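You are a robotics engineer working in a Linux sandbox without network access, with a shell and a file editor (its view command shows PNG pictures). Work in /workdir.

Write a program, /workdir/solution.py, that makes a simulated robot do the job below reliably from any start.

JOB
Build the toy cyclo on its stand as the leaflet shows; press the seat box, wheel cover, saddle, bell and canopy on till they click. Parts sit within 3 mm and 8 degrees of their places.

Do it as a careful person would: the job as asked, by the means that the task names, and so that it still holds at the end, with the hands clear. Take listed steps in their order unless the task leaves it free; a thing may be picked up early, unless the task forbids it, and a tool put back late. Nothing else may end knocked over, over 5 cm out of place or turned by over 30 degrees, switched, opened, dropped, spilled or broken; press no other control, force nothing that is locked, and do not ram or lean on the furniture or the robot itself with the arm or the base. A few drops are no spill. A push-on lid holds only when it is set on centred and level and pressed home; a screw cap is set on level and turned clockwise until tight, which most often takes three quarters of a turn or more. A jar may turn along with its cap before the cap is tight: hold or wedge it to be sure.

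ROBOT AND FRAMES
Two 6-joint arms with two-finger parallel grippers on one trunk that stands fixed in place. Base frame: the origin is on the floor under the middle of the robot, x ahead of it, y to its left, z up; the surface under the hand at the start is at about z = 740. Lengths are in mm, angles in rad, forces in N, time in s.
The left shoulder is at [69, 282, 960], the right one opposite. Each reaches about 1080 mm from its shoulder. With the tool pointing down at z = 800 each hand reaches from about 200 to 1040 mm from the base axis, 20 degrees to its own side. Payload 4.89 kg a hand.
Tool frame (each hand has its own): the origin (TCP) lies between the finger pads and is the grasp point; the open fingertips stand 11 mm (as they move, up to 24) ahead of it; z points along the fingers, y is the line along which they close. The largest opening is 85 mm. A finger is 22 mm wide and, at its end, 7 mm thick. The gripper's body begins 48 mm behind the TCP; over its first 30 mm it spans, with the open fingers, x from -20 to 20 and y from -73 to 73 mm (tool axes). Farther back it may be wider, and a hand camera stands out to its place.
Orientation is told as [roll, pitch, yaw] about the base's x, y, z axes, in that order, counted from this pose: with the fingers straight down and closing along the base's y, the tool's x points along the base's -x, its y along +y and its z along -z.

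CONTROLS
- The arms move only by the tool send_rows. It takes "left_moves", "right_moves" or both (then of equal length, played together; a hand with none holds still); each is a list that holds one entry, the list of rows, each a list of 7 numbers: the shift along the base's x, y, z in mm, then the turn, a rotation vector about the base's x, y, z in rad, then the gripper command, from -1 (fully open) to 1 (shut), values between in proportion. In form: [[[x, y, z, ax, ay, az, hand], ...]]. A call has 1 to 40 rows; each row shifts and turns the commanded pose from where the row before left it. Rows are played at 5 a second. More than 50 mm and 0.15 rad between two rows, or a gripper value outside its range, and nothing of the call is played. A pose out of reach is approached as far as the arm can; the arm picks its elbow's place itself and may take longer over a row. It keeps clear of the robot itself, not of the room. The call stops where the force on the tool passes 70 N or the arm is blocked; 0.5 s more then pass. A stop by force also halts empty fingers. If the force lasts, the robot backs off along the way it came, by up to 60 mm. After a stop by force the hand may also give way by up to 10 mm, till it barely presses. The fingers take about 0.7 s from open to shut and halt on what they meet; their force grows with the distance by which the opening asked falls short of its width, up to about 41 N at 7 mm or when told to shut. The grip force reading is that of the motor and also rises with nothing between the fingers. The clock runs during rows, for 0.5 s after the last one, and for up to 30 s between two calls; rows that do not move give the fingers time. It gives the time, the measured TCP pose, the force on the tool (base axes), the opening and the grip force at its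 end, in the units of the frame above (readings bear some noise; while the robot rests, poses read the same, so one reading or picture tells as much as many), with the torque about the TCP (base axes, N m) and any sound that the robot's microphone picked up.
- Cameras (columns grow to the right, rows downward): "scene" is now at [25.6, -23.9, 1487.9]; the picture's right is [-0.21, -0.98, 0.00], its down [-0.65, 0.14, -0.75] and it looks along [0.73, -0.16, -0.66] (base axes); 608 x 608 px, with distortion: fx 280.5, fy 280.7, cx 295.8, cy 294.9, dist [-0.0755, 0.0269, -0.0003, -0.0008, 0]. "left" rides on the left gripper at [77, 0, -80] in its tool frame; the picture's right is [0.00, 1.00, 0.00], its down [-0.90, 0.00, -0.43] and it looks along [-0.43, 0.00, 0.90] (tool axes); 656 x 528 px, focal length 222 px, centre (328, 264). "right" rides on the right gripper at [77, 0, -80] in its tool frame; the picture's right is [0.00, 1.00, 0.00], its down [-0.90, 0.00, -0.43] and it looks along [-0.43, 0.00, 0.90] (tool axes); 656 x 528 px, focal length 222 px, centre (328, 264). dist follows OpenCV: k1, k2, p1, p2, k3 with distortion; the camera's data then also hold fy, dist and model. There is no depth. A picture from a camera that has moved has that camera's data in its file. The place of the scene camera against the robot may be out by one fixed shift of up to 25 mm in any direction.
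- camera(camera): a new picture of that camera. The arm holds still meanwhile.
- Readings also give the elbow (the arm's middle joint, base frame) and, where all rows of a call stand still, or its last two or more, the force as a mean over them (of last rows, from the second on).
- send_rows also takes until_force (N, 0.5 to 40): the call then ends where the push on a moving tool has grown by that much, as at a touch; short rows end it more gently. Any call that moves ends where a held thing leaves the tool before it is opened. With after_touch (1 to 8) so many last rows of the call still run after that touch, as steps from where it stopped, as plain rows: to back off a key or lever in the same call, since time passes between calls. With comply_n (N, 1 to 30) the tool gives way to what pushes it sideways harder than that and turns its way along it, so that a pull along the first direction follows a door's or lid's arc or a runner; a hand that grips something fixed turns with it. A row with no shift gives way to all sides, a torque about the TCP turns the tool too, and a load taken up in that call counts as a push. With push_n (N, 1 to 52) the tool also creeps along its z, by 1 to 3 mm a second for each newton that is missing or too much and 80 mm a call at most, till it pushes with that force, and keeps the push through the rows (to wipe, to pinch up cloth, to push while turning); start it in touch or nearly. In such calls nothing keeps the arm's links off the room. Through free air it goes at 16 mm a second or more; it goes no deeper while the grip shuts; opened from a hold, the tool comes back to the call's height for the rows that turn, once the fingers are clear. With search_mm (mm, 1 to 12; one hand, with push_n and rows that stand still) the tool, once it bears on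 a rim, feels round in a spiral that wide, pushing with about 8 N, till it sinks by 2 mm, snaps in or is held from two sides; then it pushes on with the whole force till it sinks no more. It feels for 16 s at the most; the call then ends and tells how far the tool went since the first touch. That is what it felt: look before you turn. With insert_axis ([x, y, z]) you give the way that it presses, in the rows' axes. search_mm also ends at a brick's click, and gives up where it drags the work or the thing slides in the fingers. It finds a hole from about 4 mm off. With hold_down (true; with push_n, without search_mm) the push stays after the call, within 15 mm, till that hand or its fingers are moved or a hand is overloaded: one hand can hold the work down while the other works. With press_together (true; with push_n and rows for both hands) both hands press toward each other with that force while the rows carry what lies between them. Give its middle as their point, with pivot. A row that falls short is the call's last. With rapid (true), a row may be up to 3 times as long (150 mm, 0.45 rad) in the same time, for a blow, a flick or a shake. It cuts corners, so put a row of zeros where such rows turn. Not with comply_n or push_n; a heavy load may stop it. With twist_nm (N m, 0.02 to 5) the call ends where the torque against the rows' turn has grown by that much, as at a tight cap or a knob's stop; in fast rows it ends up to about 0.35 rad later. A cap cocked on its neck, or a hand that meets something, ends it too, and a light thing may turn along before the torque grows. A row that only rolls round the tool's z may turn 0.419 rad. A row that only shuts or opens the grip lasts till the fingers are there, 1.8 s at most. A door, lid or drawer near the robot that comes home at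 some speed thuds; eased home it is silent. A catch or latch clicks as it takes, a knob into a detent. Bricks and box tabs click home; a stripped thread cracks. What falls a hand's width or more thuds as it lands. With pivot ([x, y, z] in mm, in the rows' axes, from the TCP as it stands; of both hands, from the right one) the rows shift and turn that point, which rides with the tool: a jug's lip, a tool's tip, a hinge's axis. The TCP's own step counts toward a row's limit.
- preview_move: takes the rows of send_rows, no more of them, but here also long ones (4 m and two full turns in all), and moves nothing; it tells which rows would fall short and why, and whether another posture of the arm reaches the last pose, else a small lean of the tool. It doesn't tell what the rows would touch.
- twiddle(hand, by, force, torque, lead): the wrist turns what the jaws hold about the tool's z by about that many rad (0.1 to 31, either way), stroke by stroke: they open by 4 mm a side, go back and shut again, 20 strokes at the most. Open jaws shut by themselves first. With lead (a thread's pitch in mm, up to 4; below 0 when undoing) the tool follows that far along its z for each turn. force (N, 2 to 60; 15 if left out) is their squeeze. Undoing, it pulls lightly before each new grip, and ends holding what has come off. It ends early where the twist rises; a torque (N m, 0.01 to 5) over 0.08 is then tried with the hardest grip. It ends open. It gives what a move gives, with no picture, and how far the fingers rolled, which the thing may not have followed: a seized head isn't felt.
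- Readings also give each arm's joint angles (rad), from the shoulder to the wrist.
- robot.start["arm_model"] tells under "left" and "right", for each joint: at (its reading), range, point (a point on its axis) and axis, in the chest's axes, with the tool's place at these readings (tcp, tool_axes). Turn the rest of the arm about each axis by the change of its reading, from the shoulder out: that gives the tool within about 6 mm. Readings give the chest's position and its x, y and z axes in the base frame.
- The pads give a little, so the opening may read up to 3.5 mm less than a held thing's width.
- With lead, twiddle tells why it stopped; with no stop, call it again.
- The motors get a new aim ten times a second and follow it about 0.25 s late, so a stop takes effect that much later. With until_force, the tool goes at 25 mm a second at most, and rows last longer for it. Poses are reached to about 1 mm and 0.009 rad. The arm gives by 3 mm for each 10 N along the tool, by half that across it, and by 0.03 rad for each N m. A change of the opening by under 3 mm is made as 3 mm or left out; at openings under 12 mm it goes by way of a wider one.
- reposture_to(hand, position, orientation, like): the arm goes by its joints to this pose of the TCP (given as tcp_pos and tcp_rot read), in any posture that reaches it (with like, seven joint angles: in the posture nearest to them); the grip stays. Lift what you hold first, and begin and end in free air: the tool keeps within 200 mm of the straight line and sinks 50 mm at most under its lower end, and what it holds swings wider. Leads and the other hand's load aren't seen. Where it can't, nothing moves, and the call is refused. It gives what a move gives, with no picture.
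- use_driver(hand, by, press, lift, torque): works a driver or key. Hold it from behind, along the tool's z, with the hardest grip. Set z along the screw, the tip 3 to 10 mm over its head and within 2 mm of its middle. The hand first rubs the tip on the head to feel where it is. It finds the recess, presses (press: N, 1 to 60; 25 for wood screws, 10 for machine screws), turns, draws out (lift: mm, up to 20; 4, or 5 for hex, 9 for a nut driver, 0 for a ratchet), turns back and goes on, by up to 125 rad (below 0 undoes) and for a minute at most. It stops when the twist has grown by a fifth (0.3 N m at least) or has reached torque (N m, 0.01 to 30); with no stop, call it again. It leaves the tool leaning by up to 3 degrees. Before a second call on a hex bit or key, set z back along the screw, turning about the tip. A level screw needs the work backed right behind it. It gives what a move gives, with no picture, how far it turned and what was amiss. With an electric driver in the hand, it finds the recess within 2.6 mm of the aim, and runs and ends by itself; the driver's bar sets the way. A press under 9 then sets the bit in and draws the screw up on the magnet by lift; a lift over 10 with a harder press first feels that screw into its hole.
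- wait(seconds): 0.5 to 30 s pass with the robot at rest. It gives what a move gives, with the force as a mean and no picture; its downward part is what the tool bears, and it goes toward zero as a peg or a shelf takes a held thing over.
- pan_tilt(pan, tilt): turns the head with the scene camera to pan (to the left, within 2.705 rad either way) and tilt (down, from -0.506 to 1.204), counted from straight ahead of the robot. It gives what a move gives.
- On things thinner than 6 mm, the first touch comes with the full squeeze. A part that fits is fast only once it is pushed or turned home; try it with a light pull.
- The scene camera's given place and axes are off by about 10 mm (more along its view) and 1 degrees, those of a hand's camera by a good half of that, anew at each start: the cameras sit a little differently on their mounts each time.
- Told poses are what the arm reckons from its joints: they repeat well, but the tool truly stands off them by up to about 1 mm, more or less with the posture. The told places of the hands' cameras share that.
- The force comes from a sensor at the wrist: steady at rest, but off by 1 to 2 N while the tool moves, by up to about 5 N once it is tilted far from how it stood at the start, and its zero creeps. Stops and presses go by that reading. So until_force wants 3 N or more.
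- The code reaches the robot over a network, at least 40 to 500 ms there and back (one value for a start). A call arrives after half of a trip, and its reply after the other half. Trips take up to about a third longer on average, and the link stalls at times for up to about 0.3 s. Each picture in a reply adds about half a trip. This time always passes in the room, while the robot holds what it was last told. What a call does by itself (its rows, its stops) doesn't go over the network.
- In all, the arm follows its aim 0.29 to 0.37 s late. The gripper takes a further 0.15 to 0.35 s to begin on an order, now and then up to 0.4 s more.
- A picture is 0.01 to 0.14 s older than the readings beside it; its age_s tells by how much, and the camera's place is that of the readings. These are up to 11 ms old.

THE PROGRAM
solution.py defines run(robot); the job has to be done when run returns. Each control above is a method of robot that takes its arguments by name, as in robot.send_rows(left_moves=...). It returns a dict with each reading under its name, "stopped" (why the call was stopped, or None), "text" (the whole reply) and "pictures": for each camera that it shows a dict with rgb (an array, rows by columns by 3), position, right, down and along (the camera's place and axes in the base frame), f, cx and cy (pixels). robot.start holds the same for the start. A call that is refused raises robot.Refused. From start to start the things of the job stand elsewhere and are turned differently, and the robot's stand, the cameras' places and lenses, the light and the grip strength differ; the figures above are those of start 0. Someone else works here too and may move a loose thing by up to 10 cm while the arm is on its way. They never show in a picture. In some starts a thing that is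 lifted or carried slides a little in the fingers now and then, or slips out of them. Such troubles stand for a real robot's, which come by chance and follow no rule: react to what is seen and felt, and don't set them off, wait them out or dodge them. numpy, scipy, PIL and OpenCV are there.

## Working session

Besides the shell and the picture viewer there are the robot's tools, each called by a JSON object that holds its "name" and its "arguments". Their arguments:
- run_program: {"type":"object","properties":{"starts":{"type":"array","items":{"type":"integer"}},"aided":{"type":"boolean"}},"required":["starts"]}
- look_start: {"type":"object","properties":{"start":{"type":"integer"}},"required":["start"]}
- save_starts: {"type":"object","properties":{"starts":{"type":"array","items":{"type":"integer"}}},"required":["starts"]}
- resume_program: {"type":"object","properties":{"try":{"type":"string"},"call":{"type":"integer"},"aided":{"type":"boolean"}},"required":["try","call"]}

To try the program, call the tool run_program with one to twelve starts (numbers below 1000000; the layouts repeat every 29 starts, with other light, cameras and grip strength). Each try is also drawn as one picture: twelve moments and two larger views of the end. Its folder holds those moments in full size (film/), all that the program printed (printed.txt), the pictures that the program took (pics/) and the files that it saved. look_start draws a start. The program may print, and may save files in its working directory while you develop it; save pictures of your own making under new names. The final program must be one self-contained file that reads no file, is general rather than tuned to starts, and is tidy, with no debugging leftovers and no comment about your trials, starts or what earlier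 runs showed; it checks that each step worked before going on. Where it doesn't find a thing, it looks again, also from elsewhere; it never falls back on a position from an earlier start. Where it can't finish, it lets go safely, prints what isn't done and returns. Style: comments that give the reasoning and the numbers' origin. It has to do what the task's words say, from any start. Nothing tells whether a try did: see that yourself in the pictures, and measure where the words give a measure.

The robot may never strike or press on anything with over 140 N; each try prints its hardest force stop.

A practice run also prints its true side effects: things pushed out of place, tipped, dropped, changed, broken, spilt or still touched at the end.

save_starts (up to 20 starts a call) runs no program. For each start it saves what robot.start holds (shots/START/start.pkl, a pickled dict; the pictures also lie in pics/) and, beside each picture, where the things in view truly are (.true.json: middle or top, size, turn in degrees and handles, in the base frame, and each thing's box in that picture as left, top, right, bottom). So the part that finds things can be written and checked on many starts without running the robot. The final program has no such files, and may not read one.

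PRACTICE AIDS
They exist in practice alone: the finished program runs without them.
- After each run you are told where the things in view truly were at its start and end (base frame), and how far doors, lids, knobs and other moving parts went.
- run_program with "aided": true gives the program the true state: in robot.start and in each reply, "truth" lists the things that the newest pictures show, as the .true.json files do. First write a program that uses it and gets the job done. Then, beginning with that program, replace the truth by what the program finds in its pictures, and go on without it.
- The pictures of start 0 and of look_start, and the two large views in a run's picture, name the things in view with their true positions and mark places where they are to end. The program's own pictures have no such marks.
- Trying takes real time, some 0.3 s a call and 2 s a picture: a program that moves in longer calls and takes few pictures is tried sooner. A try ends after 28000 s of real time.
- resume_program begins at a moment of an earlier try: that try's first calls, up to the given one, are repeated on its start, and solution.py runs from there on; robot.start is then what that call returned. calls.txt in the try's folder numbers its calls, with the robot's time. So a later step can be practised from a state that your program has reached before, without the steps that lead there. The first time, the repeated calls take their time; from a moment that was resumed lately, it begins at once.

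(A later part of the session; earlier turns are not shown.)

{"name": "run_program", "arguments": {"starts": [117,118,119,120,121,122,123,124], "aided": true}}

```text
start 117: the program ran to its end; ended at 811 s after 350 calls; force stops 0; side effects: none; picture: runs/046_start117/film.png
truly, at the start (base frame, mm): cyclo frame middle [593.0, 361.0, 753.0], turned -63.0 degrees; front wheel pair middle [865.0, 374.0, 786.0], turned -90.0 degrees; pedal crank middle [675.0, 376.0, 786.0], turned -90.0 degrees; single wheel middle [760.0, 376.0, 786.0], turned -90.0 degrees; footrest middle [788.0, -229.0, 760.0], turned -151.0 degrees; handlebar middle [765.0, -341.0, 784.0], turned -89.0 degrees; seat pad middle [831.0, -445.0, 748.0], turned -149.0 degrees; backrest middle [946.0, -349.0, 784.0], turned 0.0 degrees; seat box middle [687.0, -480.0, 759.0], turned 24.0 degrees; wheel cover middle [897.0, 18.0, 761.0], turned -20.0 degrees; saddle middle [574.0, -230.0, 753.0], turned 1.0 degrees; bell middle [684.0, -197.0, 748.0], turned 101.0 degrees; canopy middle [911.0, 199.0, 749.0], turned -93.0 degrees
truly, at the end (base frame, mm): cyclo frame middle [720.0, 6.0, 797.0], turned -90.0 degrees; front wheel pair middle [721.0, 82.0, 795.0], turned -91.0 degrees; pedal crank middle [720.0, -23.0, 795.0], turned -90.0 degrees; single wheel middle [719.0, -114.0, 795.0], turned -90.0 degrees; footrest middle [720.0, 143.0, 820.0], turned -90.0 degrees; handlebar middle [720.0, 20.0, 844.0], turned 90.0 degrees; seat pad middle [720.0, 88.0, 836.0], turned 90.0 degrees; backrest middle [720.0, 56.0, 872.0], turned -92.0 degrees; seat box middle [720.0, 80.0, 819.0], turned -90.0 degrees; wheel cover middle [719.0, -113.0, 821.0], turned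 -90.0 degrees; saddle middle [720.0, -21.0, 834.0], turned -90.0 degrees; bell middle [720.0, 20.0, 888.0], turned -92.0 degrees; canopy middle [721.0, 87.0, 918.0], turned -92.0 degrees
   mounts ['[ 2.7 -3.  -0.9] [ 0.1  0.1 -0.5]', '[-3.5 -2.8 -7.2] [ 0.3  0.6 -0.2]'] stand [720.  121.8 740.1] [  0.1   0.  -90. ]
[28] frame: left FINAL w=21.8 open 36/42 tilt 0/0 cost 1.5 at [558. 429.] (0.1s)
[46] front wheel pair: left FINAL w=9.3 open 29/29 tilt 0/0 cost 0.9 at [865. 374.] (0.2s)
[65] pedal crank: left FINAL w=36 open 56/56 tilt 0/0 cost 2.8 at [675. 375.] (1.9s)
[84] single wheel: left FINAL w=9.3 open 29/29 tilt 0/0 cost 1.6 at [760. 375.] (0.6s)
[102] seat box: right FINAL w=67.6 open 85/82 tilt 0/0 cost 1.6 at [ 687. -479.] (0.2s)
   [123] seat seat box [-0.19  0.03  1.13] [ 0.05  0.08 -0.17] sup 0.43/121
   HEARD 129 snap 12
[130] wheel cover: left FINAL w=46.8 open 67/67 tilt 7/7 cost 1.9 at [897.  17.] (0.1s)
   HEARD 169 snap 22
[171] footrest: right FINAL w=53.6 open 74/74 tilt 0/0 cost 1.8 at [ 785. -231.] (0.2s)
[191] saddle: right via [ 580.  -247.8  740. ] [ 0.  0. 90.] w=43.2 open 63/63 tilt 46/45 cost 7.2 at [ 576. -196.] (0.5s)
[207] saddle: right FINAL w=43.2 open 63/63 tilt 0/0 cost 0.9 at [ 580. -248.] (0.0s)
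   [224] touch 4 N at [-0.03  0.38  0.75]
   HEARD 234 snap 16
[235] seat pad: right FINAL w=49.6 open 70/64 tilt 0/0 cost 1.5 at [ 831. -445.] (0.2s)
[254] handlebar: right FINAL w=19.8 open 40/40 tilt 0/0 cost 2.1 at [ 765. -341.] (0.2s)
[273] bell: right FINAL w=17.9 open 32/38 tilt 0/0 cost 1.8 at [ 684. -198.] (3.2s)
   [288] grip [ 0.12  0.14 -0.07] [-0.05  0.04 -0.01] shift [0.06 0.54 0.09] sup 0.42/0 0.50/3 0.52/4 0.48/3 0.49/3 0.41/0 of 30
   HEARD 298 snap 8
[299] backrest: right FINAL w=53.8 open 74/74 tilt 0/0 cost 1.0 at [ 949. -349.] (0.0s)
   [318] seat backrest [-0.01 -0.18  0.12] [ 0.15 -0.03  0.1 ] sup 0.41/118
[318] canopy: left FINAL w=53.8 open 74/74 tilt 0/0 cost 1.3 at [911. 199.] (0.1s)
   HEARD 339 snap 22
   [344] seat canopy [-0.34  0.03 -1.1 ] [-0.68  0.06  0.1 ] sup 0.95/361
   [347] seat canopy [0.31 0.47 0.02] [ 0.1  -0.1  -1.18] sup 0.94/322
The cyclo is built.
calls 350 sim 811s real 734s off: []

start 118: the program ran to its end; ended at 881 s after 367 calls; force stops 0; side effects: none; picture: runs/046_start118/film.png
truly, at the start (base frame, mm): cyclo frame middle [636.0, 250.0, 753.0], turned 160.0 degrees; front wheel pair middle [715.0, 424.0, 786.0], turned -90.0 degrees; pedal crank middle [525.0, 426.0, 786.0], turned -90.0 degrees; single wheel middle [610.0, 426.0, 786.0], turned -90.0 degrees; footrest middle [598.0, -207.0, 760.0], turned -82.0 degrees; handlebar middle [536.0, -268.0, 784.0], turned -103.0 degrees; seat pad middle [767.0, -204.0, 748.0], turned 173.0 degrees; backrest middle [679.0, -193.0, 784.0], turned 127.0 degrees; seat box middle [419.0, -15.0, 759.0], turned -161.0 degrees; wheel cover middle [446.0, -347.0, 761.0], turned -156.0 degrees; saddle middle [638.0, -408.0, 753.0],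 turned -30.0 degrees; bell middle [711.0, -298.0, 748.0], turned 36.0 degrees; canopy middle [684.0, 39.0, 749.0], turned -84.0 degrees
truly, at the end (base frame, mm): cyclo frame middle [570.0, 55.0, 797.0], turned -90.0 degrees; front wheel pair middle [570.0, 131.0, 795.0], turned -91.0 degrees; pedal crank middle [570.0, 26.0, 795.0], turned -90.0 degrees; single wheel middle [569.0, -64.0, 795.0], turned -90.0 degrees; footrest middle [570.0, 193.0, 820.0], turned -90.0 degrees; handlebar middle [570.0, 70.0, 844.0], turned 90.0 degrees; seat pad middle [570.0, 137.0, 837.0], turned 90.0 degrees; backrest middle [570.0, 105.0, 873.0], turned -92.0 degrees; seat box middle [570.0, 130.0, 819.0], turned -90.0 degrees; wheel cover middle [569.0, -63.0, 821.0], turned 90.0 degrees; saddle middle [570.0, 29.0, 834.0], turned -90.0 degrees; bell middle [570.0, 70.0, 888.0], turned -175.0 degrees; canopy middle [571.0, 137.0, 918.0], turned -92.0 degrees
ame
[35] frame: left FINAL w=21.8 open 29/42 tilt 0/0 cost 1.8 at [708. 224.] (0.3s)
   [38] find frame (1 views, 1, 0s) area 0.88 edges 0.56/387 [639.7 269.5 740. ] [ -0.   0. 160.] mid [568. 296. 753.] {'centre': [568.0, 296.0, 753.0], 'yaw': 160.0, 'tilt': 0}
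frame: the frame isn't where it was
   [45] find frame (3 views, 1, 1s) area 0.91 edges 0.69/1282 [639.5 269.7 740.1] [ -0.    0.  159.9] mid [568. 296. 753.] {'centre': [568.0, 296.0, 753.0], 'yaw': 160.0, 'tilt': 0}
[45] frame: left FINAL w=21.8 open 42/42 tilt 0/0 cost 2.1 at [640. 270.] (0.2s)
[65] front wheel pair: left FINAL w=9.3 open 29/29 tilt 0/0 cost 0.9 at [715. 425.] (0.2s)
[83] pedal crank: left FINAL w=36 open 56/56 tilt 1/0 cost 2.8 at [526. 429.] (1.3s)
   [94] grip [-0.13  0.35 -0.4 ] [-0.18 -0.01 -0.03] shift [-0.25  0.11  0.05] sup 0.37/-9 0.42/-4 0.41/-5 0.36/-10 0.34/-13 0.30/-20 of 121
   [97] grip [0.2  0.19 0.15] [-0.09  0.02  0.14] shift [-0.39 -0.08 -0.13] sup 0.41/-2 0.43/1 0.43/1 0.42/-1 0.42/-2 0.32/-14 of 113
[102] single wheel: left FINAL w=9.3 open 29/29 tilt 0/0 cost 1.5 at [610. 427.] (0.2s)
[120] seat box: left FINAL w=67.6 open 85/82 tilt 0/0 cost 1.5 at [419. -15.] (0.2s)
   HEARD 147 snap 12
[148] wheel cover: right FINAL w=46.8 open 67/67 tilt 0/0 cost 1.0 at [ 446. -346.] (0.0s)
   HEARD 189 snap 30
[191] footrest: left FINAL w=53.6 open 61/74 tilt 15/15 cost 6.2 at [ 599. -211.] (0.4s)
[211] saddle: right via [ 480.  -377.2  740. ] [  0.   0. -90.] w=43.2 open 63/63 tilt 46/45 cost 7.2 at [ 657. -379.] (0.2s)
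[227] saddle: right FINAL w=43.2 open 63/63 tilt 0/0 cost 1.0 at [ 480. -377.] (0.1s)
   [244] touch 4 N at [-0.62  0.32  7.09]
   HEARD 254 snap 12
[255] seat pad: right FINAL w=49.6 open 70/64 tilt 0/0 cost 1.6 at [ 767. -204.] (0.7s)
[273] handlebar: right FINAL w=19.8 open 40/40 tilt 0/0 cost 2.2 at [ 536. -267.] (1.0s)
[293] bell: right FINAL w=17.9 open 38/38 tilt 0/0 cost 1.7 at [ 711. -298.] (2.2s)
   [309] touch 4 N at [-0.09 -0.74  1.27]
   [312] seat bell [0.44 0.38 0.  ] [ 0.03  0.21 -0.2 ] sup 0.27/50
   HEARD 317 snap 8
[318] backrest: right FINAL w=53.8 open 74/74 tilt 0/0 cost 1.2 at [ 677. -191.] (0.2s)
[338] canopy: left FINAL w=53.8 open 74/74 tilt 0/0 cost 1.7 at [684.  39.] (0.4s)
   HEARD 356 snap 12
   [361] seat canopy [-0.22  0.01 -0.71] [-0.25  0.11  0.01] sup 0.92/370
   [364] seat canopy [0.08 0.18 0.29] [-0.05  0.13 -0.75] sup 0.93/370
The cyclo is built.
calls 367 sim 881s real 762s off: ['canopy [ 1.6 -0.2  0.4] tilt 0']

start 119: the program ran to its end; ended at 1084 s after 493 calls; force stops 0; side effects: none; picture: runs/046_start119/film.png
truly, at the start (base frame, mm): cyclo frame middle [488.0, 177.0, 753.0], turned -84.0 degrees; front wheel pair middle [765.0, 374.0, 786.0], turned -90.0 degrees; pedal crank middle [575.0, 376.0, 786.0], turned -90.0 degrees; single wheel middle [660.0, 376.0, 786.0], turned -90.0 degrees; footrest middle [892.0, -225.0, 760.0], turned -55.0 degrees; handlebar middle [667.0, -397.0, 784.0], turned -72.0 degrees; seat pad middle [913.0, -357.0, 748.0], turned 124.0 degrees; backrest middle [708.0, -313.0, 784.0], turned 136.0 degrees; seat box middle [738.0, -226.0, 759.0], turned 99.0 degrees; wheel cover middle [780.0, 40.0, 761.0], turned 30.0 degrees; saddle middle [570.0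, -272.0, 753.0], turned -19.0 degrees; bell middle [828.0, -289.0, 748.0], turned 46.0 degrees; canopy middle [463.0, -45.0, 749.0], turned -35.0 degrees; leaflet middle [1008.0, 45.0, 873.0], turned -89.0 degrees
truly, at the end (base frame, mm): cyclo frame middle [620.0, 5.0, 797.0], turned -90.0 degrees; front wheel pair middle [620.0, 81.0, 795.0], turned -91.0 degrees; pedal crank middle [620.0, -23.0, 795.0], turned -90.0 degrees; single wheel middle [619.0, -114.0, 795.0], turned -90.0 degrees; footrest middle [621.0, 143.0, 820.0], turned -91.0 degrees; handlebar middle [620.0, 20.0, 844.0], turned 89.0 degrees; seat pad middle [620.0, 88.0, 837.0], turned 90.0 degrees; backrest middle [620.0, 55.0, 873.0], turned -92.0 degrees; seat box middle [620.0, 80.0, 819.0], turned -90.0 degrees; wheel cover middle [619.0, -113.0, 821.0], turned 90.0 degrees; saddle middle [620.0, -21.0, 834.0], turned -90.0 degrees; bell middle [620.0, 20.0, 888.0], turned -161.0 degrees; canopy middle [621.0, 87.0, 918.0], turned -91.0 degrees

[321] handlebar: right FINAL w=19.8 open 40/40 tilt 0/0 cost 2.1 at [ 667. -397.] (0.4s)
[341] bell: right FINAL w=17.9 open 38/38 tilt 0/0 cost 1.6 at [ 827. -289.] (1.1s)
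   HEARD 368 snap 12
[369] backrest: right FINAL w=53.8 open 74/74 tilt 0/0 cost 1.0 at [ 706. -312.] (0.1s)
   HEARD 379 thud 
   STOP 379 stopped in row 6 (right hand): the held thing left the tool; the commanded pose is now the measured  [ 695.3 -145.6  931.8] [ 0.1 -0.4 34.1]
backrest: stopped in row 6 (right hand): the held thing left the tool; the commanded pose is now the measured one
   [388] find backrest (3 views, 6t, 4s) area 0.88 edges 0.69/418 [ 746.1 -124.4  747.2] [-112.2   89.8  -62. ] mid [775. -90. 750.] {'centre': [775.0, -90.0, 749.0], 'yaw': -129.0, 'tilt': 90}
[388] backrest: left via [780.  -77.4 740. ] [  0.   0. -90.] w=53.8 open 74/74 tilt 30/60 cost 7.6 at [ 746. -124.] (0.2s)
[404] backrest: right FINAL w=53.8 open 74/74 tilt 0/0 cost 1.0 at [780. -77.] (0.1s)
   [415] SLID [ 0.29 -0.07  3.84] [-0.15  0.48  0.  ] shift [1.33 0.01 0.82] sup 0.18/-33 0.85/54 0.85/55 0.84/55 0.09/-55 0.18/-49 of 88
[423] canopy: right FINAL w=53.8 open 74/74 tilt 0/0 cost 1.5 at [438. -47.] (0.1s)
   HEARD 433 thud 
   STOP 433 stopped in row 19 (right hand): the held thing left the tool; the commanded pose is now the measured [438.  -47.2 769.2] [  0.2   0.1 -33.9]
canopy: stopped in row 19 (right hand): the held thing left the tool; the commanded pose is now the measured one
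   [442] find canopy (3 views, 6t, 2s) area 0.73 edges 0.77/602 [ 499.  -110.6  760. ] [-179.7    0.4  129.6] mid [ 499. -111.  750.] {'centre': [500.0, -111.0, 749.0], 'yaw': 129.0, 'tilt': 180}
[442] canopy: right via [455.  -59.1 779. ] [  0. -72. -90.] w=53.8 open 74/74 tilt 53/56 cost 8.1 at [ 499. -111.] (0.3s)
   [453] SLID [ 0.8  -0.32  1.09] [ 0.23  0.24 -0.01] shift [ 1.82  0.33 -0.54] sup 0.48/-21 0.50/28 0.42/25 0.42/28 0.42/26 0.35/-52 of 252
   [464] find canopy (3 views, 6t, 2s) area 0.85 edges 0.89/785 [453.9 -83.4 740.5] [ -0.4   0.2 -91.7] mid [454. -83. 750.] {'centre': [454.0, -83.0, 749.0], 'yaw': -92.0, 'tilt': 0}
[464] canopy: right FINAL w=53.8 open 74/74 tilt 0/0 cost 1.5 at [454. -83.] (0.1s)
   HEARD 481 snap 12
   [486] seat canopy [-0.32  0.49 -0.49] [ 0.06 -0.5  -0.75] sup 0.95/587
   [490] seat canopy [-0.4   0.43 -0.59] [-0.36  0.2   0.13] sup 0.93/310
The cyclo is built.
calls 493 sim 1084s real 923s off: ['footrest [ 1.7  0.2 -0. ] tilt 0', 'canopy [1.7 0.1 0.2] tilt 0']

start 120: the program ran to its end; ended at 770 s after 350 calls; force stops 0; side effects: none; picture: runs/046_start120/film.png
truly, at the start (base frame, mm): cyclo frame middle [493.0, 109.0, 753.0], turned -149.0 degrees; front wheel pair middle [815.0, 324.0, 786.0], turned -90.0 degrees; pedal crank middle [625.0, 326.0, 786.0], turned -90.0 degrees; single wheel middle [710.0, 326.0, 786.0], turned -90.0 degrees; footrest middle [770.0, -107.0, 760.0], turned 155.0 degrees; handlebar middle [835.0, -316.0, 784.0], turned -88.0 degrees; seat pad middle [728.0, -295.0, 748.0], turned -130.0 degrees; backrest middle [619.0, -279.0, 784.0], turned 76.0 degrees; seat box middle [578.0, -420.0, 759.0], turned -125.0 degrees; wheel cover middle [540.0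, -180.0, 761.0], turned 163.0 degrees; saddle middle [877.0, -151.0, 753.0], turned 31.0 degrees; bell middle [918.0, -234.0, 748.0], turned -41.0 degrees; canopy middle [785.0, 187.0, 749.0], turned -144.0 degrees
truly, at the end (base frame, mm): cyclo frame middle [670.0, -45.0, 797.0], turned -90.0 degrees; front wheel pair middle [669.0, 32.0, 795.0], turned -90.0 degrees; pedal crank middle [671.0, -73.0, 795.0], turned -90.0 degrees; single wheel middle [669.0, -163.0, 795.0], turned -91.0 degrees; footrest middle [670.0, 93.0, 820.0], turned -90.0 degrees; handlebar middle [670.0, -30.0, 844.0], turned 90.0 degrees; seat pad middle [670.0, 38.0, 836.0], turned 0.0 degrees; backrest middle [670.0, 5.0, 872.0], turned -91.0 degrees; seat box middle [670.0, 30.0, 819.0], turned -90.0 degrees; wheel cover middle [669.0, -163.0, 821.0], turned 90.0 degrees; saddle middle [670.0, -71.0, 834.0], turned -91.0 degrees; bell middle [670.0, -30.0, 888.0], turned 140.0 degrees; canopy middle [671.0, 37.0, 917.0], turned -91.0 degrees
   mounts ['[6.9 3.1 3.3] [-0.1  0.1  0. ]', '[3.5 1.5 3.4] [ 0.6 -0.1  0.1]'] stand [670.4  72.2 740.4] [ -0.  -0. -90.]
[28] frame: left FINAL w=21.8 open 42/42 tilt 0/0 cost 1.5 at [559. 149.] (0.1s)
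[47] front wheel pair: left FINAL w=9.3 open 29/29 tilt 0/0 cost 0.9 at [816. 324.] (0.3s)
[65] pedal crank: left FINAL w=36 open 56/56 tilt 0/0 cost 2.9 at [626. 326.] (1.4s)
[83] single wheel: left FINAL w=9.3 open 29/29 tilt 1/0 cost 1.7 at [711. 325.] (0.6s)
[102] seat box: right FINAL w=67.6 open 85/82 tilt 0/0 cost 1.5 at [ 578. -420.] (0.1s)
   HEARD 129 snap 16
[130] wheel cover: right FINAL w=46.8 open 67/67 tilt 0/0 cost 1.0 at [ 540. -180.] (0.1s)
   HEARD 169 snap 30
[171] footrest: right FINAL w=53.6 open 61/74 tilt 0/0 cost 2.1 at [ 767. -105.] (0.4s)
[191] saddle: right via [480.  -22.8 740. ] [ 0.  0. 90.] w=43.2 open 63/63 tilt 45/45 cost 6.7 at [ 861. -121.] (0.4s)
[206] saddle: right FINAL w=43.2 open 63/63 tilt 0/0 cost 0.9 at [480. -23.] (0.1s)
   HEARD 231 snap 8
[232] seat pad: right FINAL w=49.6 open 70/64 tilt 0/0 cost 1.4 at [ 729. -295.] (0.3s)
[252] handlebar: right FINAL w=19.8 open 40/40 tilt 0/0 cost 2.1 at [ 835. -316.] (0.2s)
[272] bell: right FINAL w=17.9 open 38/38 tilt 0/0 cost 1.5 at [ 918. -234.] (1.8s)
   HEARD 298 snap 12
[299] backrest: right FINAL w=53.8 open 74/74 tilt 0/0 cost 0.9 at [ 620. -276.] (0.1s)
[318] canopy: left FINAL w=53.8 open 74/74 tilt 0/0 cost 1.3 at [785. 187.] (0.1s)
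   HEARD 338 snap 22
   [343] seat canopy [-0.12  0.93 -0.12] [ 0.35 -0.2  -0.59] sup 0.94/561
   [347] seat canopy [-0.44  0.37 -0.98] [-0.39  0.24  0.26] sup 0.95/322
The cyclo is built.
calls 350 sim 770s real 701s off: ['wheel cover [-1.4 -0.3 -0.8] tilt 0']

start 121: the program ran to its end; ended at 1475 s after 740 calls; force stops 0; side effects: none; picture: runs/046_start121/film.png
truly, at the start (base frame, mm): cyclo frame middle [461.0, 168.0, 753.0], turned 28.0 degrees; front wheel pair middle [715.0, 374.0, 786.0], turned -90.0 degrees; pedal crank middle [525.0, 376.0, 786.0], turned -90.0 degrees; single wheel middle [610.0, 376.0, 786.0], turned -90.0 degrees; footrest middle [716.0, 259.0, 760.0], turned -76.0 degrees; handlebar middle [544.0, -392.0, 784.0], turned -98.0 degrees; seat pad middle [872.0, -225.0, 748.0], turned 60.0 degrees; backrest middle [659.0, -207.0, 784.0], turned -113.0 degrees; seat box middle [348.0, -371.0, 759.0], turned 76.0 degrees; wheel cover middle [744.0, -83.0, 761.0], turned -164.0 degrees; saddle middle [790.0, -417.0, 753.0], turned -3.0 degrees; bell middle [433.0, -357.0, 748.0], turned -116.0 degrees; canopy middle [695.0, 25.0, 749.0], turned -101.0 degrees
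truly, at the end (base frame, mm): cyclo frame middle [570.0, 5.0, 797.0], turned -90.0 degrees; front wheel pair middle [571.0, 82.0, 795.0], turned -90.0 degrees; pedal crank middle [571.0, -23.0, 795.0], turned -90.0 degrees; single wheel middle [570.0, -113.0, 795.0], turned -90.0 degrees; footrest middle [571.0, 143.0, 820.0], turned -90.0 degrees; handlebar middle [571.0, 20.0, 844.0], turned 90.0 degrees; seat pad middle [570.0, 88.0, 837.0], turned -90.0 degrees; backrest middle [659.0, -207.0, 784.0], turned -113.0 degrees; seat box middle [570.0, 80.0, 819.0], turned -90.0 degrees; wheel cover middle [570.0, -113.0, 821.0], turned -90.0 degrees; saddle middle [571.0, -21.0, 834.0], turned -90.0 degrees; bell middle [396.0, -406.0, 749.0], turned -88.0 degrees; canopy middle [695.0, 25.0, 749.0], turned -101.0 degrees
 w=17.9 open 38/38 tilt 0/0 cost 2.3 at [ 397. -401.] (0.9s)
   [665] find bell (1 views, 1, 0s) area 0.74 edges 0.52/62 [ 398.3 -399.2  740. ] [ 0.  -0.   8.2] mid [ 398. -399.  748.] {'centre': [398.0, -400.0, 749.0], 'yaw': -91.0, 'tilt': 90}
   [674] grip [ 0.6  -0.15  0.4 ] [0.05 0.14 0.  ] shift [-0.08 -0.47  0.23] sup 0.31/-3 0.43/1 0.41/0 0.44/1 0.40/-0 0.49/3 of 33
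   [677] grip [ 0.13 -0.08  0.14] [0.03 0.03 0.  ] shift [-0.13 -0.66  0.1 ] sup 0.33/-2 0.38/-1 0.44/1 0.34/-2 0.42/1 0.47/1 of 30
   [679] touch 4 N at [-0.28  0.18  7.64]
   [680] touch 6 N at [-0.08 -0.12  7.64]
   [682] grip [-0.04  0.07 -0.2 ] [-0.03  0.01 -0.  ] shift [-0.17 -0.49  0.27] sup 0.36/-1 0.29/-4 0.46/2 0.34/-2 0.39/-0 0.23/-6 of 33
   [685] grip [0.05 0.03 0.23] [-0.01 -0.02 -0.  ] shift [-0.07 -0.65  0.07] sup 0.26/-5 0.33/-2 0.37/-1 0.34/-2 0.38/-1 0.46/2 of 33
   [687] touch 4 N at [0.2  0.24 7.44]
   [688] touch 6 N at [0.79 0.61 7.53]
   [690] grip [-0.11 -0.06 -0.12] [ 0.01 -0.02  0.  ] shift [-0.09 -0.67  0.17] sup 0.34/-2 0.35/-2 0.38/-1 0.42/1 0.39/-0 0.30/-3 of 34
   [693] grip [ 0.18 -0.03 -0.  ] [ 0.02  0.05 -0.  ] shift [-0.15 -0.67 -0.  ] sup 0.40/0 0.49/3 0.47/2 0.50/4 0.25/-5 0.36/-1 of 30
   [695] touch 4 N at [0.51 0.91 7.73]
   [696] touch 6 N at [0.19 0.69 7.73]
   [698] SLID [-3.61  0.35 12.27] [-0.14 -0.61 -0.01] shift [-0.19 -0.49  0.09] sup 0.22/-6 0.24/-5 0.29/-4 0.46/2 0.38/-1 0.46/2 of 33
   [701] grip [-0.06 -0.03 -0.02] [ 0.01 -0.02  0.01] shift [-0.05 -0.53  0.14] sup 0.33/-2 0.32/-3 0.19/-8 0.38/-1 0.36/-1 0.37/-1 of 35
   [709] grip [0.05 0.22 0.09] [-0.1   0.01 -0.01] shift [ 0.2  -0.43  0.08] sup 0.42/1 0.39/-0 0.44/1 0.43/1 0.41/0 0.33/-2 of 36
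   [712] grip [-0.26 -0.3  -0.16] [ 0.16 -0.09  0.02] shift [ 0.35 -0.38  0.23] sup 0.35/-2 0.35/-2 0.37/-1 0.39/-0 0.33/-2 0.37/-1 of 36
   [720] grip [ 0.31  0.15 -0.01] [-0.08  0.12 -0.  ] shift [ 0.39 -0.45  0.01] sup 0.42/1 0.43/1 0.42/1 0.17/-8 0.38/-1 0.30/-3 of 34
   [723] grip [-0.17 -0.04  0.03] [ 0.02 -0.07 -0.  ] shift [ 0.27 -0.39  0.35] sup 0.33/-2 0.31/-3 0.34/-2 0.18/-7 0.40/-0 0.35/-2 of 35
bell: the bell doesn't go onto its pegs
gave up on the bell
   [735] SLID [-2.35 -0.12 -4.92] [ 0.06 -0.11  0.02] shift [-0.  0.  0.] sup 0.01/-14 0.36/-1 0.07/-11 0.04/-11 0.43/1 0.31/-3 of 36
Not done: bell, backrest, canopy, frame.
calls 740 sim 1475s real 1386s off: ['bell [-174.4 -426.5 -139. ] tilt 90', 'backrest [  88.6 -263.   -88.4] tilt 0', 'canopy [ 124.6  -62.5 -168.3] tilt 0']

start 122: the program ran to its end; ended at 791 s after 363 calls; force stops 0; side effects: none; picture: runs/046_start122/film.png
truly, at the start (base frame, mm): cyclo frame middle [631.0, 245.0, 753.0], turned -6.0 degrees; front wheel pair middle [765.0, 374.0, 786.0], turned -90.0 degrees; pedal crank middle [575.0, 376.0, 786.0], turned -90.0 degrees; single wheel middle [660.0, 376.0, 786.0], turned -90.0 degrees; footrest middle [655.0, -277.0, 760.0], turned -133.0 degrees; handlebar middle [625.0, -365.0, 784.0], turned -123.0 degrees; seat pad middle [831.0, -43.0, 748.0], turned 79.0 degrees; backrest middle [724.0, 38.0, 784.0], turned 39.0 degrees; seat box middle [666.0, -459.0, 759.0], turned 127.0 degrees; wheel cover middle [455.0, -377.0, 761.0], turned -133.0 degrees; saddle middle [840.0, -137.0, 753.0], turned 58.0 degrees; bell middle [795.0, -386.0, 748.0], turned -128.0 degrees; canopy middle [416.0, 3.0, 749.0], turned 69.0 degrees
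truly, at the end (base frame, mm): cyclo frame middle [620.0, 5.0, 797.0], turned -90.0 degrees; front wheel pair middle [621.0, 82.0, 795.0], turned -90.0 degrees; pedal crank middle [621.0, -23.0, 795.0], turned -90.0 degrees; single wheel middle [620.0, -114.0, 795.0], turned -90.0 degrees; footrest middle [620.0, 142.0, 820.0], turned -90.0 degrees; handlebar middle [620.0, 19.0, 844.0], turned 90.0 degrees; seat pad middle [621.0, 88.0, 837.0], turned -90.0 degrees; backrest middle [620.0, 55.0, 873.0], turned -91.0 degrees; seat box middle [620.0, 80.0, 819.0], turned -90.0 degrees; wheel cover middle [619.0, -113.0, 821.0], turned 90.0 degrees; saddle middle [620.0, -21.0, 834.0], turned -90.0 degrees; bell middle [620.0, 19.0, 888.0], turned 24.0 degrees; canopy middle [621.0, 87.0, 918.0], turned -91.0 degrees
   mounts ['[ 1.1  4.5 -7.7] [-0.4  0.1 -0.6]', '[-4.4  1.9 -4.4] [0.5 0.7 0.5]'] stand [620.  121.9 740.1] [  0.1  -0.  -90. ]
[28] frame: left FINAL w=21.8 open 42/42 tilt 0/0 cost 1.4 at [555. 254.] (0.2s)
[47] front wheel pair: left FINAL w=9.3 open 29/29 tilt 0/0 cost 0.9 at [765. 375.] (0.2s)
   [65] seat front wheel pair [ 0.31  1.4  -1.19] [1.41 0.06 0.26] sup 0.75/341
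[65] pedal crank: left FINAL w=36 open 56/56 tilt 0/0 cost 2.8 at [575. 376.] (1.2s)
[83] single wheel: left FINAL w=9.3 open 29/29 tilt 1/0 cost 1.6 at [660. 376.] (0.5s)
[102] seat box: right FINAL w=67.6 open 82/82 tilt 0/0 cost 1.7 at [ 666. -459.] (0.4s)
   HEARD 129 snap 12
[130] wheel cover: right FINAL w=46.8 open 67/67 tilt 0/0 cost 1.0 at [ 455. -378.] (0.1s)
   HEARD 169 snap 22
[171] footrest: right FINAL w=53.6 open 74/74 tilt 0/0 cost 1.6 at [ 653. -280.] (0.1s)
[191] saddle: right via [ 780.  -222.8  740. ] [ 0.  0. 90.] w=43.2 open 63/63 tilt 31/60 cost 7.7 at [ 813. -117.] (0.2s)
[207] saddle: right FINAL w=43.2 open 63/63 tilt 0/0 cost 0.9 at [ 780. -223.] (0.1s)
   [223] touch 4 N at [ 0.48 -0.18  6.94]
   [224] touch 6 N at [ 0.48 -0.18  6.94]
   HEARD 242 snap 22
[243] seat pad: left FINAL w=49.6 open 70/64 tilt 0/0 cost 1.4 at [831. -43.] (0.5s)
[264] handlebar: right FINAL w=19.8 open 40/40 tilt 0/0 cost 2.1 at [ 625. -365.] (0.5s)
[284] bell: right FINAL w=17.9 open 38/38 tilt 0/0 cost 1.6 at [ 796. -386.] (1.9s)
   HEARD 311 snap 12
[312] backrest: left FINAL w=53.8 open 74/74 tilt 0/0 cost 1.4 at [726.  40.] (0.2s)
   [329] touch 4 N at [ 0.32 -0.12  8.49]
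[333] canopy: left FINAL w=53.8 open 74/74 tilt 0/0 cost 1.3 at [416.   2.] (0.1s)
   HEARD 352 snap 16
   [357] seat canopy [-0.38  0.35 -1.14] [-0.39 -0.08 -0.2 ] sup 0.95/351
   [360] seat canopy [-1.09  1.35 -0.65] [-0.45  0.22  0.04] sup 0.94/296
The cyclo is built.
calls 363 sim 791s real 726s off: []

start 123: the program ran to its end; ended at 837 s after 376 calls; force stops 0; side effects: none; picture: runs/046_start123/film.png
truly, at the start (base frame, mm): cyclo frame middle [941.0, 79.0, 753.0], turned -87.0 degrees; front wheel pair middle [865.0, 424.0, 786.0], turned -90.0 degrees; pedal crank middle [675.0, 426.0, 786.0], turned -90.0 degrees; single wheel middle [760.0, 426.0, 786.0], turned -90.0 degrees; footrest middle [549.0, -18.0, 760.0], turned -152.0 degrees; handlebar middle [911.0, -212.0, 784.0], turned -94.0 degrees; seat pad middle [847.0, 49.0, 748.0], turned -41.0 degrees; backrest middle [746.0, -245.0, 784.0], turned -121.0 degrees; seat box middle [840.0, -83.0, 759.0], turned 68.0 degrees; wheel cover middle [673.0, -350.0, 761.0], turned -98.0 degrees; saddle middle [621.0, -143.0, 753.0], turned 144.0 degrees; bell middle [928.0, -302.0, 748.0], turned -126.0 degrees; canopy middle [590.0, 204.0, 749.0], turned -114.0 degrees
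truly, at the end (base frame, mm): cyclo frame middle [720.0, 56.0, 797.0], turned -90.0 degrees; front wheel pair middle [720.0, 132.0, 795.0], turned -90.0 degrees; pedal crank middle [720.0, 28.0, 795.0], turned -90.0 degrees; single wheel middle [720.0, -62.0, 795.0], turned -90.0 degrees; footrest middle [719.0, 193.0, 820.0], turned -90.0 degrees; handlebar middle [720.0, 70.0, 844.0], turned -90.0 degrees; seat pad middle [720.0, 138.0, 837.0], turned -180.0 degrees; backrest middle [720.0, 106.0, 873.0], turned -91.0 degrees; seat box middle [720.0, 130.0, 819.0], turned -90.0 degrees; wheel cover middle [720.0, -63.0, 821.0], turned -90.0 degrees; saddle middle [720.0, 29.0, 834.0], turned -90.0 degrees; bell middle [720.0, 70.0, 888.0], turned -43.0 degrees; canopy middle [721.0, 137.0, 918.0], turned -92.0 degrees
   mounts ['[  0.8  -0.3 -10.7] [-0.2  0.1 -0.1]', '[3.9 2.1 0.3] [-0.1  0.1  0.4]'] stand [719.2 172.3 739.7] [ -0.1  -0.1 -90. ]
[28] frame: left FINAL w=53.8 open 74/74 tilt 15/15 cost 4.1 at [937. 156.] (0.1s)
[47] front wheel pair: left FINAL w=9.3 open 29/29 tilt 0/0 cost 0.9 at [864. 425.] (0.3s)
[66] pedal crank: left FINAL w=36 open 56/56 tilt 0/0 cost 2.7 at [674. 426.] (1.9s)
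[85] single wheel: left FINAL w=9.3 open 29/29 tilt 0/0 cost 1.5 at [759. 426.] (0.2s)
   [104] seat single wheel [-0.17  0.   -0.14] [ 2.31 -0.02  0.38] sup 0.44/100
[104] seat box: right FINAL w=67.6 open 85/82 tilt 0/0 cost 1.7 at [840. -82.] (0.5s)
   HEARD 131 snap 12
[132] wheel cover: right FINAL w=46.8 open 67/67 tilt 0/0 cost 1.0 at [ 673. -349.] (0.1s)
   [154] touch 4 N at [ 0.65 -0.21  6.64]
   HEARD 172 snap 22
[174] footrest: left FINAL w=53.6 open 74/74 tilt 0/0 cost 1.3 at [545. -20.] (0.1s)
[196] saddle: right via [557.2   8.6 749.9] [85.2  0.   0. ] w=37.8 open 58/58 tilt 10/5 cost 1.6 at [ 600. -170.] (1.2s)
   [219] find saddle (3 views, 6t, 3s) area 0.82 edges 0.65/288 [554.2   7.5 753.7] [89.5 -9.3 -0.9] mid [551. -26. 754.] {'centre': [553.0, -26.0, 753.0], 'yaw': -1.0, 'tilt': 90}
[219] saddle: right via [555.    2.2 740. ] [ 0.  0. 90.] w=43.2 open 63/63 tilt 38/53 cost 6.7 at [554.   8.] (0.8s)
[234] saddle: left FINAL w=43.2 open 63/63 tilt 0/0 cost 0.9 at [555.   2.] (0.1s)
   [252] touch 4 N at [ 0.02 -0.42  0.47]
   HEARD 261 snap 12
[262] seat pad: left FINAL w=49.6 open 70/64 tilt 0/0 cost 1.3 at [847.  50.] (0.1s)
[282] handlebar: right FINAL w=19.8 open 40/40 tilt 0/0 cost 2.2 at [ 911. -211.] (0.2s)
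[301] bell: right FINAL w=17.9 open 38/38 tilt 0/0 cost 1.7 at [ 927. -301.] (3.7s)
   [320] seat bell [-0.47 -0.11  1.58] [-0.33 -0.72 -0.38] sup 0.80/48
   HEARD 326 snap 12
[327] backrest: right FINAL w=53.8 open 74/74 tilt 0/0 cost 1.2 at [ 744. -247.] (0.1s)
[346] canopy: left FINAL w=53.8 open 74/74 tilt 0/0 cost 1.3 at [589. 204.] (0.2s)
   HEARD 367 snap 22
   [372] seat canopy [-0.25 -0.04 -0.89] [-0.72  0.18 -0.31] sup 0.95/345
   [375] seat canopy [-0.01  0.25  0.28] [ 0.07  0.1  -0.84] sup 0.93/295
The cyclo is built.
calls 376 sim 837s real 729s off: ['canopy [ 1.5 -0.5  0.7] tilt 0']

start 124: the program ran to its end; ended at 905 s after 424 calls; force stops 0; side effects: none; picture: runs/046_start124/film.png
truly, at the start (base frame, mm): cyclo frame middle [852.0, 159.0, 753.0], turned 7.0 degrees; front wheel pair middle [915.0, 274.0, 786.0], turned -90.0 degrees; pedal crank middle [725.0, 276.0, 786.0], turned -90.0 degrees; single wheel middle [810.0, 276.0, 786.0], turned -90.0 degrees; footrest middle [739.0, -458.0, 760.0], turned 9.0 degrees; handlebar middle [832.0, -450.0, 784.0], turned -127.0 degrees; seat pad middle [961.0, -123.0, 748.0], turned -32.0 degrees; backrest middle [721.0, -306.0, 784.0], turned 0.0 degrees; seat box middle [636.0, -249.0, 759.0], turned -6.0 degrees; wheel cover middle [789.0, -594.0, 761.0], turned -75.0 degrees; saddle middle [958.0, -326.0, 753.0], turned -83.0 degrees; bell middle [886.0, -242.0, 748.0], turned -151.0 degrees; canopy middle [950.0, -1.0, 749.0], turned 97.0 degrees
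truly, at the end (base frame, mm): cyclo frame middle [770.0, -94.0, 797.0], turned -90.0 degrees; front wheel pair middle [770.0, -17.0, 795.0], turned -91.0 degrees; pedal crank middle [770.0, -123.0, 795.0], turned -91.0 degrees; single wheel middle [769.0, -212.0, 795.0], turned 90.0 degrees; footrest middle [771.0, 44.0, 820.0], turned -90.0 degrees; handlebar middle [770.0, -79.0, 844.0], turned -90.0 degrees; seat pad middle [770.0, -12.0, 837.0], turned 179.0 degrees; backrest middle [770.0, -44.0, 873.0], turned -92.0 degrees; seat box middle [770.0, -20.0, 819.0], turned -91.0 degrees; wheel cover middle [769.0, -213.0, 821.0], turned -90.0 degrees; saddle middle [770.0, -121.0, 834.0], turned -91.0 degrees; bell middle [770.0, -79.0, 888.0], turned -86.0 degrees; canopy middle [771.0, -12.0, 918.0], turned -92.0 degrees
 measured one
   [253] find seat pad (3 views, 3t, 3s) area 0.97 edges 0.95/190 [ 961.5 -121.6  740.4] [ -0.8  -1.2 -31.4] mid [ 961. -121.  749.] {'centre': [962.0, -121.0, 748.0], 'yaw': -31.0, 'tilt': 0}
[253] seat pad: right FINAL w=49.6 open 70/70 tilt 14/15 cost 3.3 at [ 961. -122.] (0.1s)
   [273] seat seat pad [ 0.3  -0.86 -2.01] [ 0.69 -0.71  0.24] sup 0.72/90
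[273] handlebar: right FINAL w=19.8 open 40/40 tilt 0/0 cost 2.1 at [ 833. -450.] (0.4s)
   [288] touch 4 N at [-0.12 -0.21  7.84]
[292] bell: right FINAL w=17.9 open 38/38 tilt 0/0 cost 1.5 at [ 886. -242.] (2.3s)
   HEARD 320 snap 16
[321] backrest: right FINAL w=53.8 open 68/74 tilt 0/0 cost 1.3 at [ 724. -306.] (0.1s)
   [332] SLID [ 0.22 -0.02  3.03] [ 0.06 -0.22 -0.04] shift [ 0.31 -0.11  0.78] sup 0.52/19 0.69/68 0.69/68 0.69/68 0.35/-1 0.12/-26 of 200
[340] canopy: left via [755. 175. 740.] [0. 0. 0.] w=53.8 open 74/74 tilt 30/30 cost 3.8 at [951.  -1.] (0.6s)
canopy: the fingers closed to 56 mm, not 54, on the canopy
[351] canopy: left via [755. 175. 740.] [  0.   0. 180.] w=53.8 open 74/74 tilt 30/30 cost 3.8 at [950.  -1.] (0.8s)
   [354] find canopy (1 views, 1, 0s) area 0.93 edges 0.90/462 [947.4  75.1 739.9] [ 0.  -0.  87.5] mid [947.  75. 749.] {'centre': [947.0, 74.0, 749.0], 'yaw': 87.0, 'tilt': 0}
canopy: the canopy isn't where it was
   [361] find canopy (3 views, 1, 0s) area 0.82 edges 0.84/809 [946.9  74.5 740.2] [ 0.   0.  87.5] mid [947.  75. 750.] {'centre': [947.0, 74.0, 749.0], 'yaw': 87.0, 'tilt': 0}
[361] canopy: left via [780. 175. 740.] [  0.   0. 180.] w=53.8 open 74/74 tilt 30/30 cost 4.5 at [947.  75.] (0.7s)
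   STOP 370 stopped in row 3 (left hand): the held thing left the tool; the commanded pose is now the measured o [947.1  74.5 740.3] [-0.1 -0.  87.1]
canopy: stopped in row 3 (left hand): the held thing left the tool; the commanded pose is now the measured one
   [379] find canopy (3 views, 6t, 2s) area 0.82 edges 0.83/817 [947.   76.3 740.5] [ 0.7 -0.1 86.7] mid [947.  76. 750.] {'centre': [947.0, 76.0, 749.0], 'yaw': 87.0, 'tilt': 0}
[379] canopy: left via [780. 175. 740.] [  0.   0. 135.] w=53.8 open 74/74 tilt 37/38 cost 6.2 at [947.  76.] (0.8s)
[394] canopy: left FINAL w=53.8 open 68/74 tilt 0/0 cost 1.6 at [780. 175.] (0.2s)
   HEARD 412 snap 12
   [417] seat canopy [-0.12  0.91 -0.32] [ 0.32 -0.53 -1.7 ] sup 0.94/605
   [421] seat canopy [-1.05  1.65 -1.  ] [-0.69  0.12 -0.31] sup 0.95/307
The cyclo is built.
calls 424 sim 905s real 816s off: []
```

```bash
cd /workdir; grep -n "bell" runs/046_start121/printed.txt | cut -c1-260 | head -60; grep -n "SLID\|STOP\|HEARD" runs/046_start121/printed.txt | cut -c1-220 | head -40
```

```text
38:[380] bell: right FINAL w=17.9 open 38/38 tilt 0/0 cost 1.6 at [ 434. -357.] (1.2s)
39:   [383] find bell (1 views, 1, 0s) area 0.84 edges 0.89/67 [ 431.4 -358.5  740.3] [ 0.   0.  42.7] mid [ 431. -358.  749.] {'centre': [431.0, -358.0, 748.0], 'yaw': -117.0, 'tilt': 0}
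41:bell: stopped in row 9 (right hand): the held thing left the tool; the commanded pose is now the measured one
42:   [398] find bell (3 views, 3t, 4s) area 0.72 edges 0.69/139 [ 399.5 -400.1  740.1] [-0.   0.  -1.5] mid [ 400. -400.  748.] {'centre': [399.0, -401.0, 749.0], 'yaw': -95.0, 'tilt': 90}
43:[398] bell: right FINAL w=17.9 open 38/38 tilt 0/0 cost 1.6 at [ 400. -400.] (1.8s)
44:   [401] find bell (1 views, 1, 0s) area 0.80 edges 0.52/64 [ 397.2 -401.   740.1] [ 0.   0.  -7.8] mid [ 397. -401.  748.] {'centre': [399.0, -401.0, 749.0], 'yaw': -95.0, 'tilt': 90}
45:bell: the fingers closed to 21 mm, not 18, on the bell
46:[408] bell: right FINAL w=17.9 open 38/38 tilt 0/0 cost 1.6 at [ 397. -401.] (1.1s)
59:bell: the bell doesn't go onto its pegs
60:[485] bell: right FINAL w=17.9 open 38/38 tilt 0/0 cost 1.6 at [ 397. -401.] (1.0s)
61:   [489] find bell (1 views, 1, 0s) area 0.75 edges 0.52/60 [ 399.8 -399.8  740.1] [ 0.  0. 15.] mid [ 400. -400.  748.] {'centre': [400.0, -400.0, 749.0], 'yaw': -91.0, 'tilt': 90}
67:bell: the bell isn't recognised in the fingers
69:[515] bell: right FINAL w=17.9 open 38/38 tilt 0/0 cost 1.6 at [ 397. -401.] (1.0s)
83:bell: the bell doesn't go onto its pegs
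84:[593] bell: right FINAL w=17.9 open 38/38 tilt 0/0 cost 1.6 at [ 397. -401.] (0.8s)
85:   [597] find bell (1 views, 1, 0s) area 0.82 edges 0.66/58 [ 395.7 -399.4  740.1] [ 0.   0.  -8.5] mid [ 396. -399.  748.] {'centre': [395.0, -400.0, 749.0], 'yaw': -92.0, 'tilt': 90}
86:bell: the fingers closed to 21 mm, not 18, on the bell
87:[604] bell: right FINAL w=17.9 open 38/38 tilt 0/0 cost 1.6 at [ 396. -399.] (0.9s)
88:   [607] find bell (1 views, 1, 0s) area 0.79 edges 0.44/60 [ 394.8 -399.5  740. ] [ -0.    0.  -83.7] mid [ 395. -399.  748.] {'centre': [396.0, -400.0, 749.0], 'yaw': -94.0, 'tilt': 90}
89:bell: the fingers closed to 21 mm, not 18, on the bell
90:[614] bell: right FINAL w=17.9 open 38/38 tilt 0/0 cost 1.6 at [ 395. -399.] (0.7s)
91:bell: the fingers closed to 21 mm, not 18, on the bell
92:[624] bell: right FINAL w=17.9 open 38/38 tilt 0/0 cost 1.6 at [ 396. -400.] (0.6s)
93:bell: the fingers closed to 21 mm, not 18, on the bell
94:[634] bell: right FINAL w=17.9 open 38/38 tilt 0/0 cost 1.6 at [ 396. -401.] (0.5s)
95:bell: the fingers closed to 22 mm, not 18, on the bell
96:[643] bell: right FINAL w=17.9 open 38/38 tilt 0/0 cost 1.6 at [ 395. -401.] (0.4s)
97:bell: the fingers closed to 20 mm, not 18, on the bell
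98:[652] bell: right FINAL w=17.9 open 38/38 tilt 0/0 cost 1.6 at [ 395. -402.] (0.2s)
99:   [655] find bell (1 views, 1, 0s) area 0.79 edges 0.55/62 [ 397.3 -401.   740. ] [ 0.  -0.  -3.1] mid [ 397. -401.  748.] {'centre': [397.0, -401.0, 749.0], 'yaw': -94.0, 'tilt': 90}
100:bell: the fingers closed to 21 mm, not 18, on the bell
101:[662] bell: right FINAL w=17.9 open 38/38 tilt 0/0 cost 2.3 at [ 397. -401.] (0.9s)
102:   [665] find bell (1 views, 1, 0s) area 0.74 edges 0.52/62 [ 398.3 -399.2  740. ] [ 0.  -0.   8.2] mid [ 398. -399.  748.] {'centre': [398.0, -400.0, 749.0], 'yaw': -91.0, 'tilt': 90}
121:bell: the bell doesn't go onto its pegs
122:gave up on the bell
124:Not done: bell, backrest, canopy, frame.
125:calls 740 sim 1475s real 1386s off: ['bell [-174.4 -426.5 -139. ] tilt 90', 'backrest [  88.6 -263.   -88.4] tilt 0', 'canopy [ 124.6  -62.5 -168.3] tilt 0']
5:   [59] SLID [ 0.22 -0.24  7.31] [ 0.06  0.02 -0.17] shift [1.05 0.44 0.  ] sup 0.31/-51 0.47/13 0.45/5 0.45/6 0.46/9 0.48/18 of 414
9:   HEARD 115 thud 
10:   STOP 115 stopped in row 32 (right hand): the held thing left the tool; the commanded pose is now the measured [ 349.5 -370.9  768.7] [ 0.2 -0.3 75.7]
18:   [183] SLID [-0.03 -0.18  0.31] [ 0.04 -1.11  0.08] shift [ 1.16  0.04 -0.29] sup 0.61/29 0.59/48 0.59/48 0.58/46 0.57/45 0.34/3 of 126
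20:   HEARD 195 snap 12
28:   HEARD 270 snap 22
32:   HEARD 333 snap 16
40:   STOP 389 stopped in row 9 (right hand): the held thing left the tool; the commanded pose is now the measured  [ 431.3 -358.3  770.1] [ 0.   0.2 39.5]
70:   [529] SLID [ 1.65  0.21 -1.87] [-0.08  0.44  0.01] shift [ 0.25 -0.5   0.08] sup 0.54/5 0.76/12 0.76/12 0.76/12 0.41/1 0.56/5 of 36
115:   [698] SLID [-3.61  0.35 12.27] [-0.14 -0.61 -0.01] shift [-0.19 -0.49  0.09] sup 0.22/-6 0.24/-5 0.29/-4 0.46/2 0.38/-1 0.46/2 of 33
123:   [735] SLID [-2.35 -0.12 -4.92] [ 0.06 -0.11  0.02] shift [-0.  0.  0.] sup 0.01/-14 0.36/-1 0.07/-11 0.04/-11 0.43/1 0.31/-3 of 36
```

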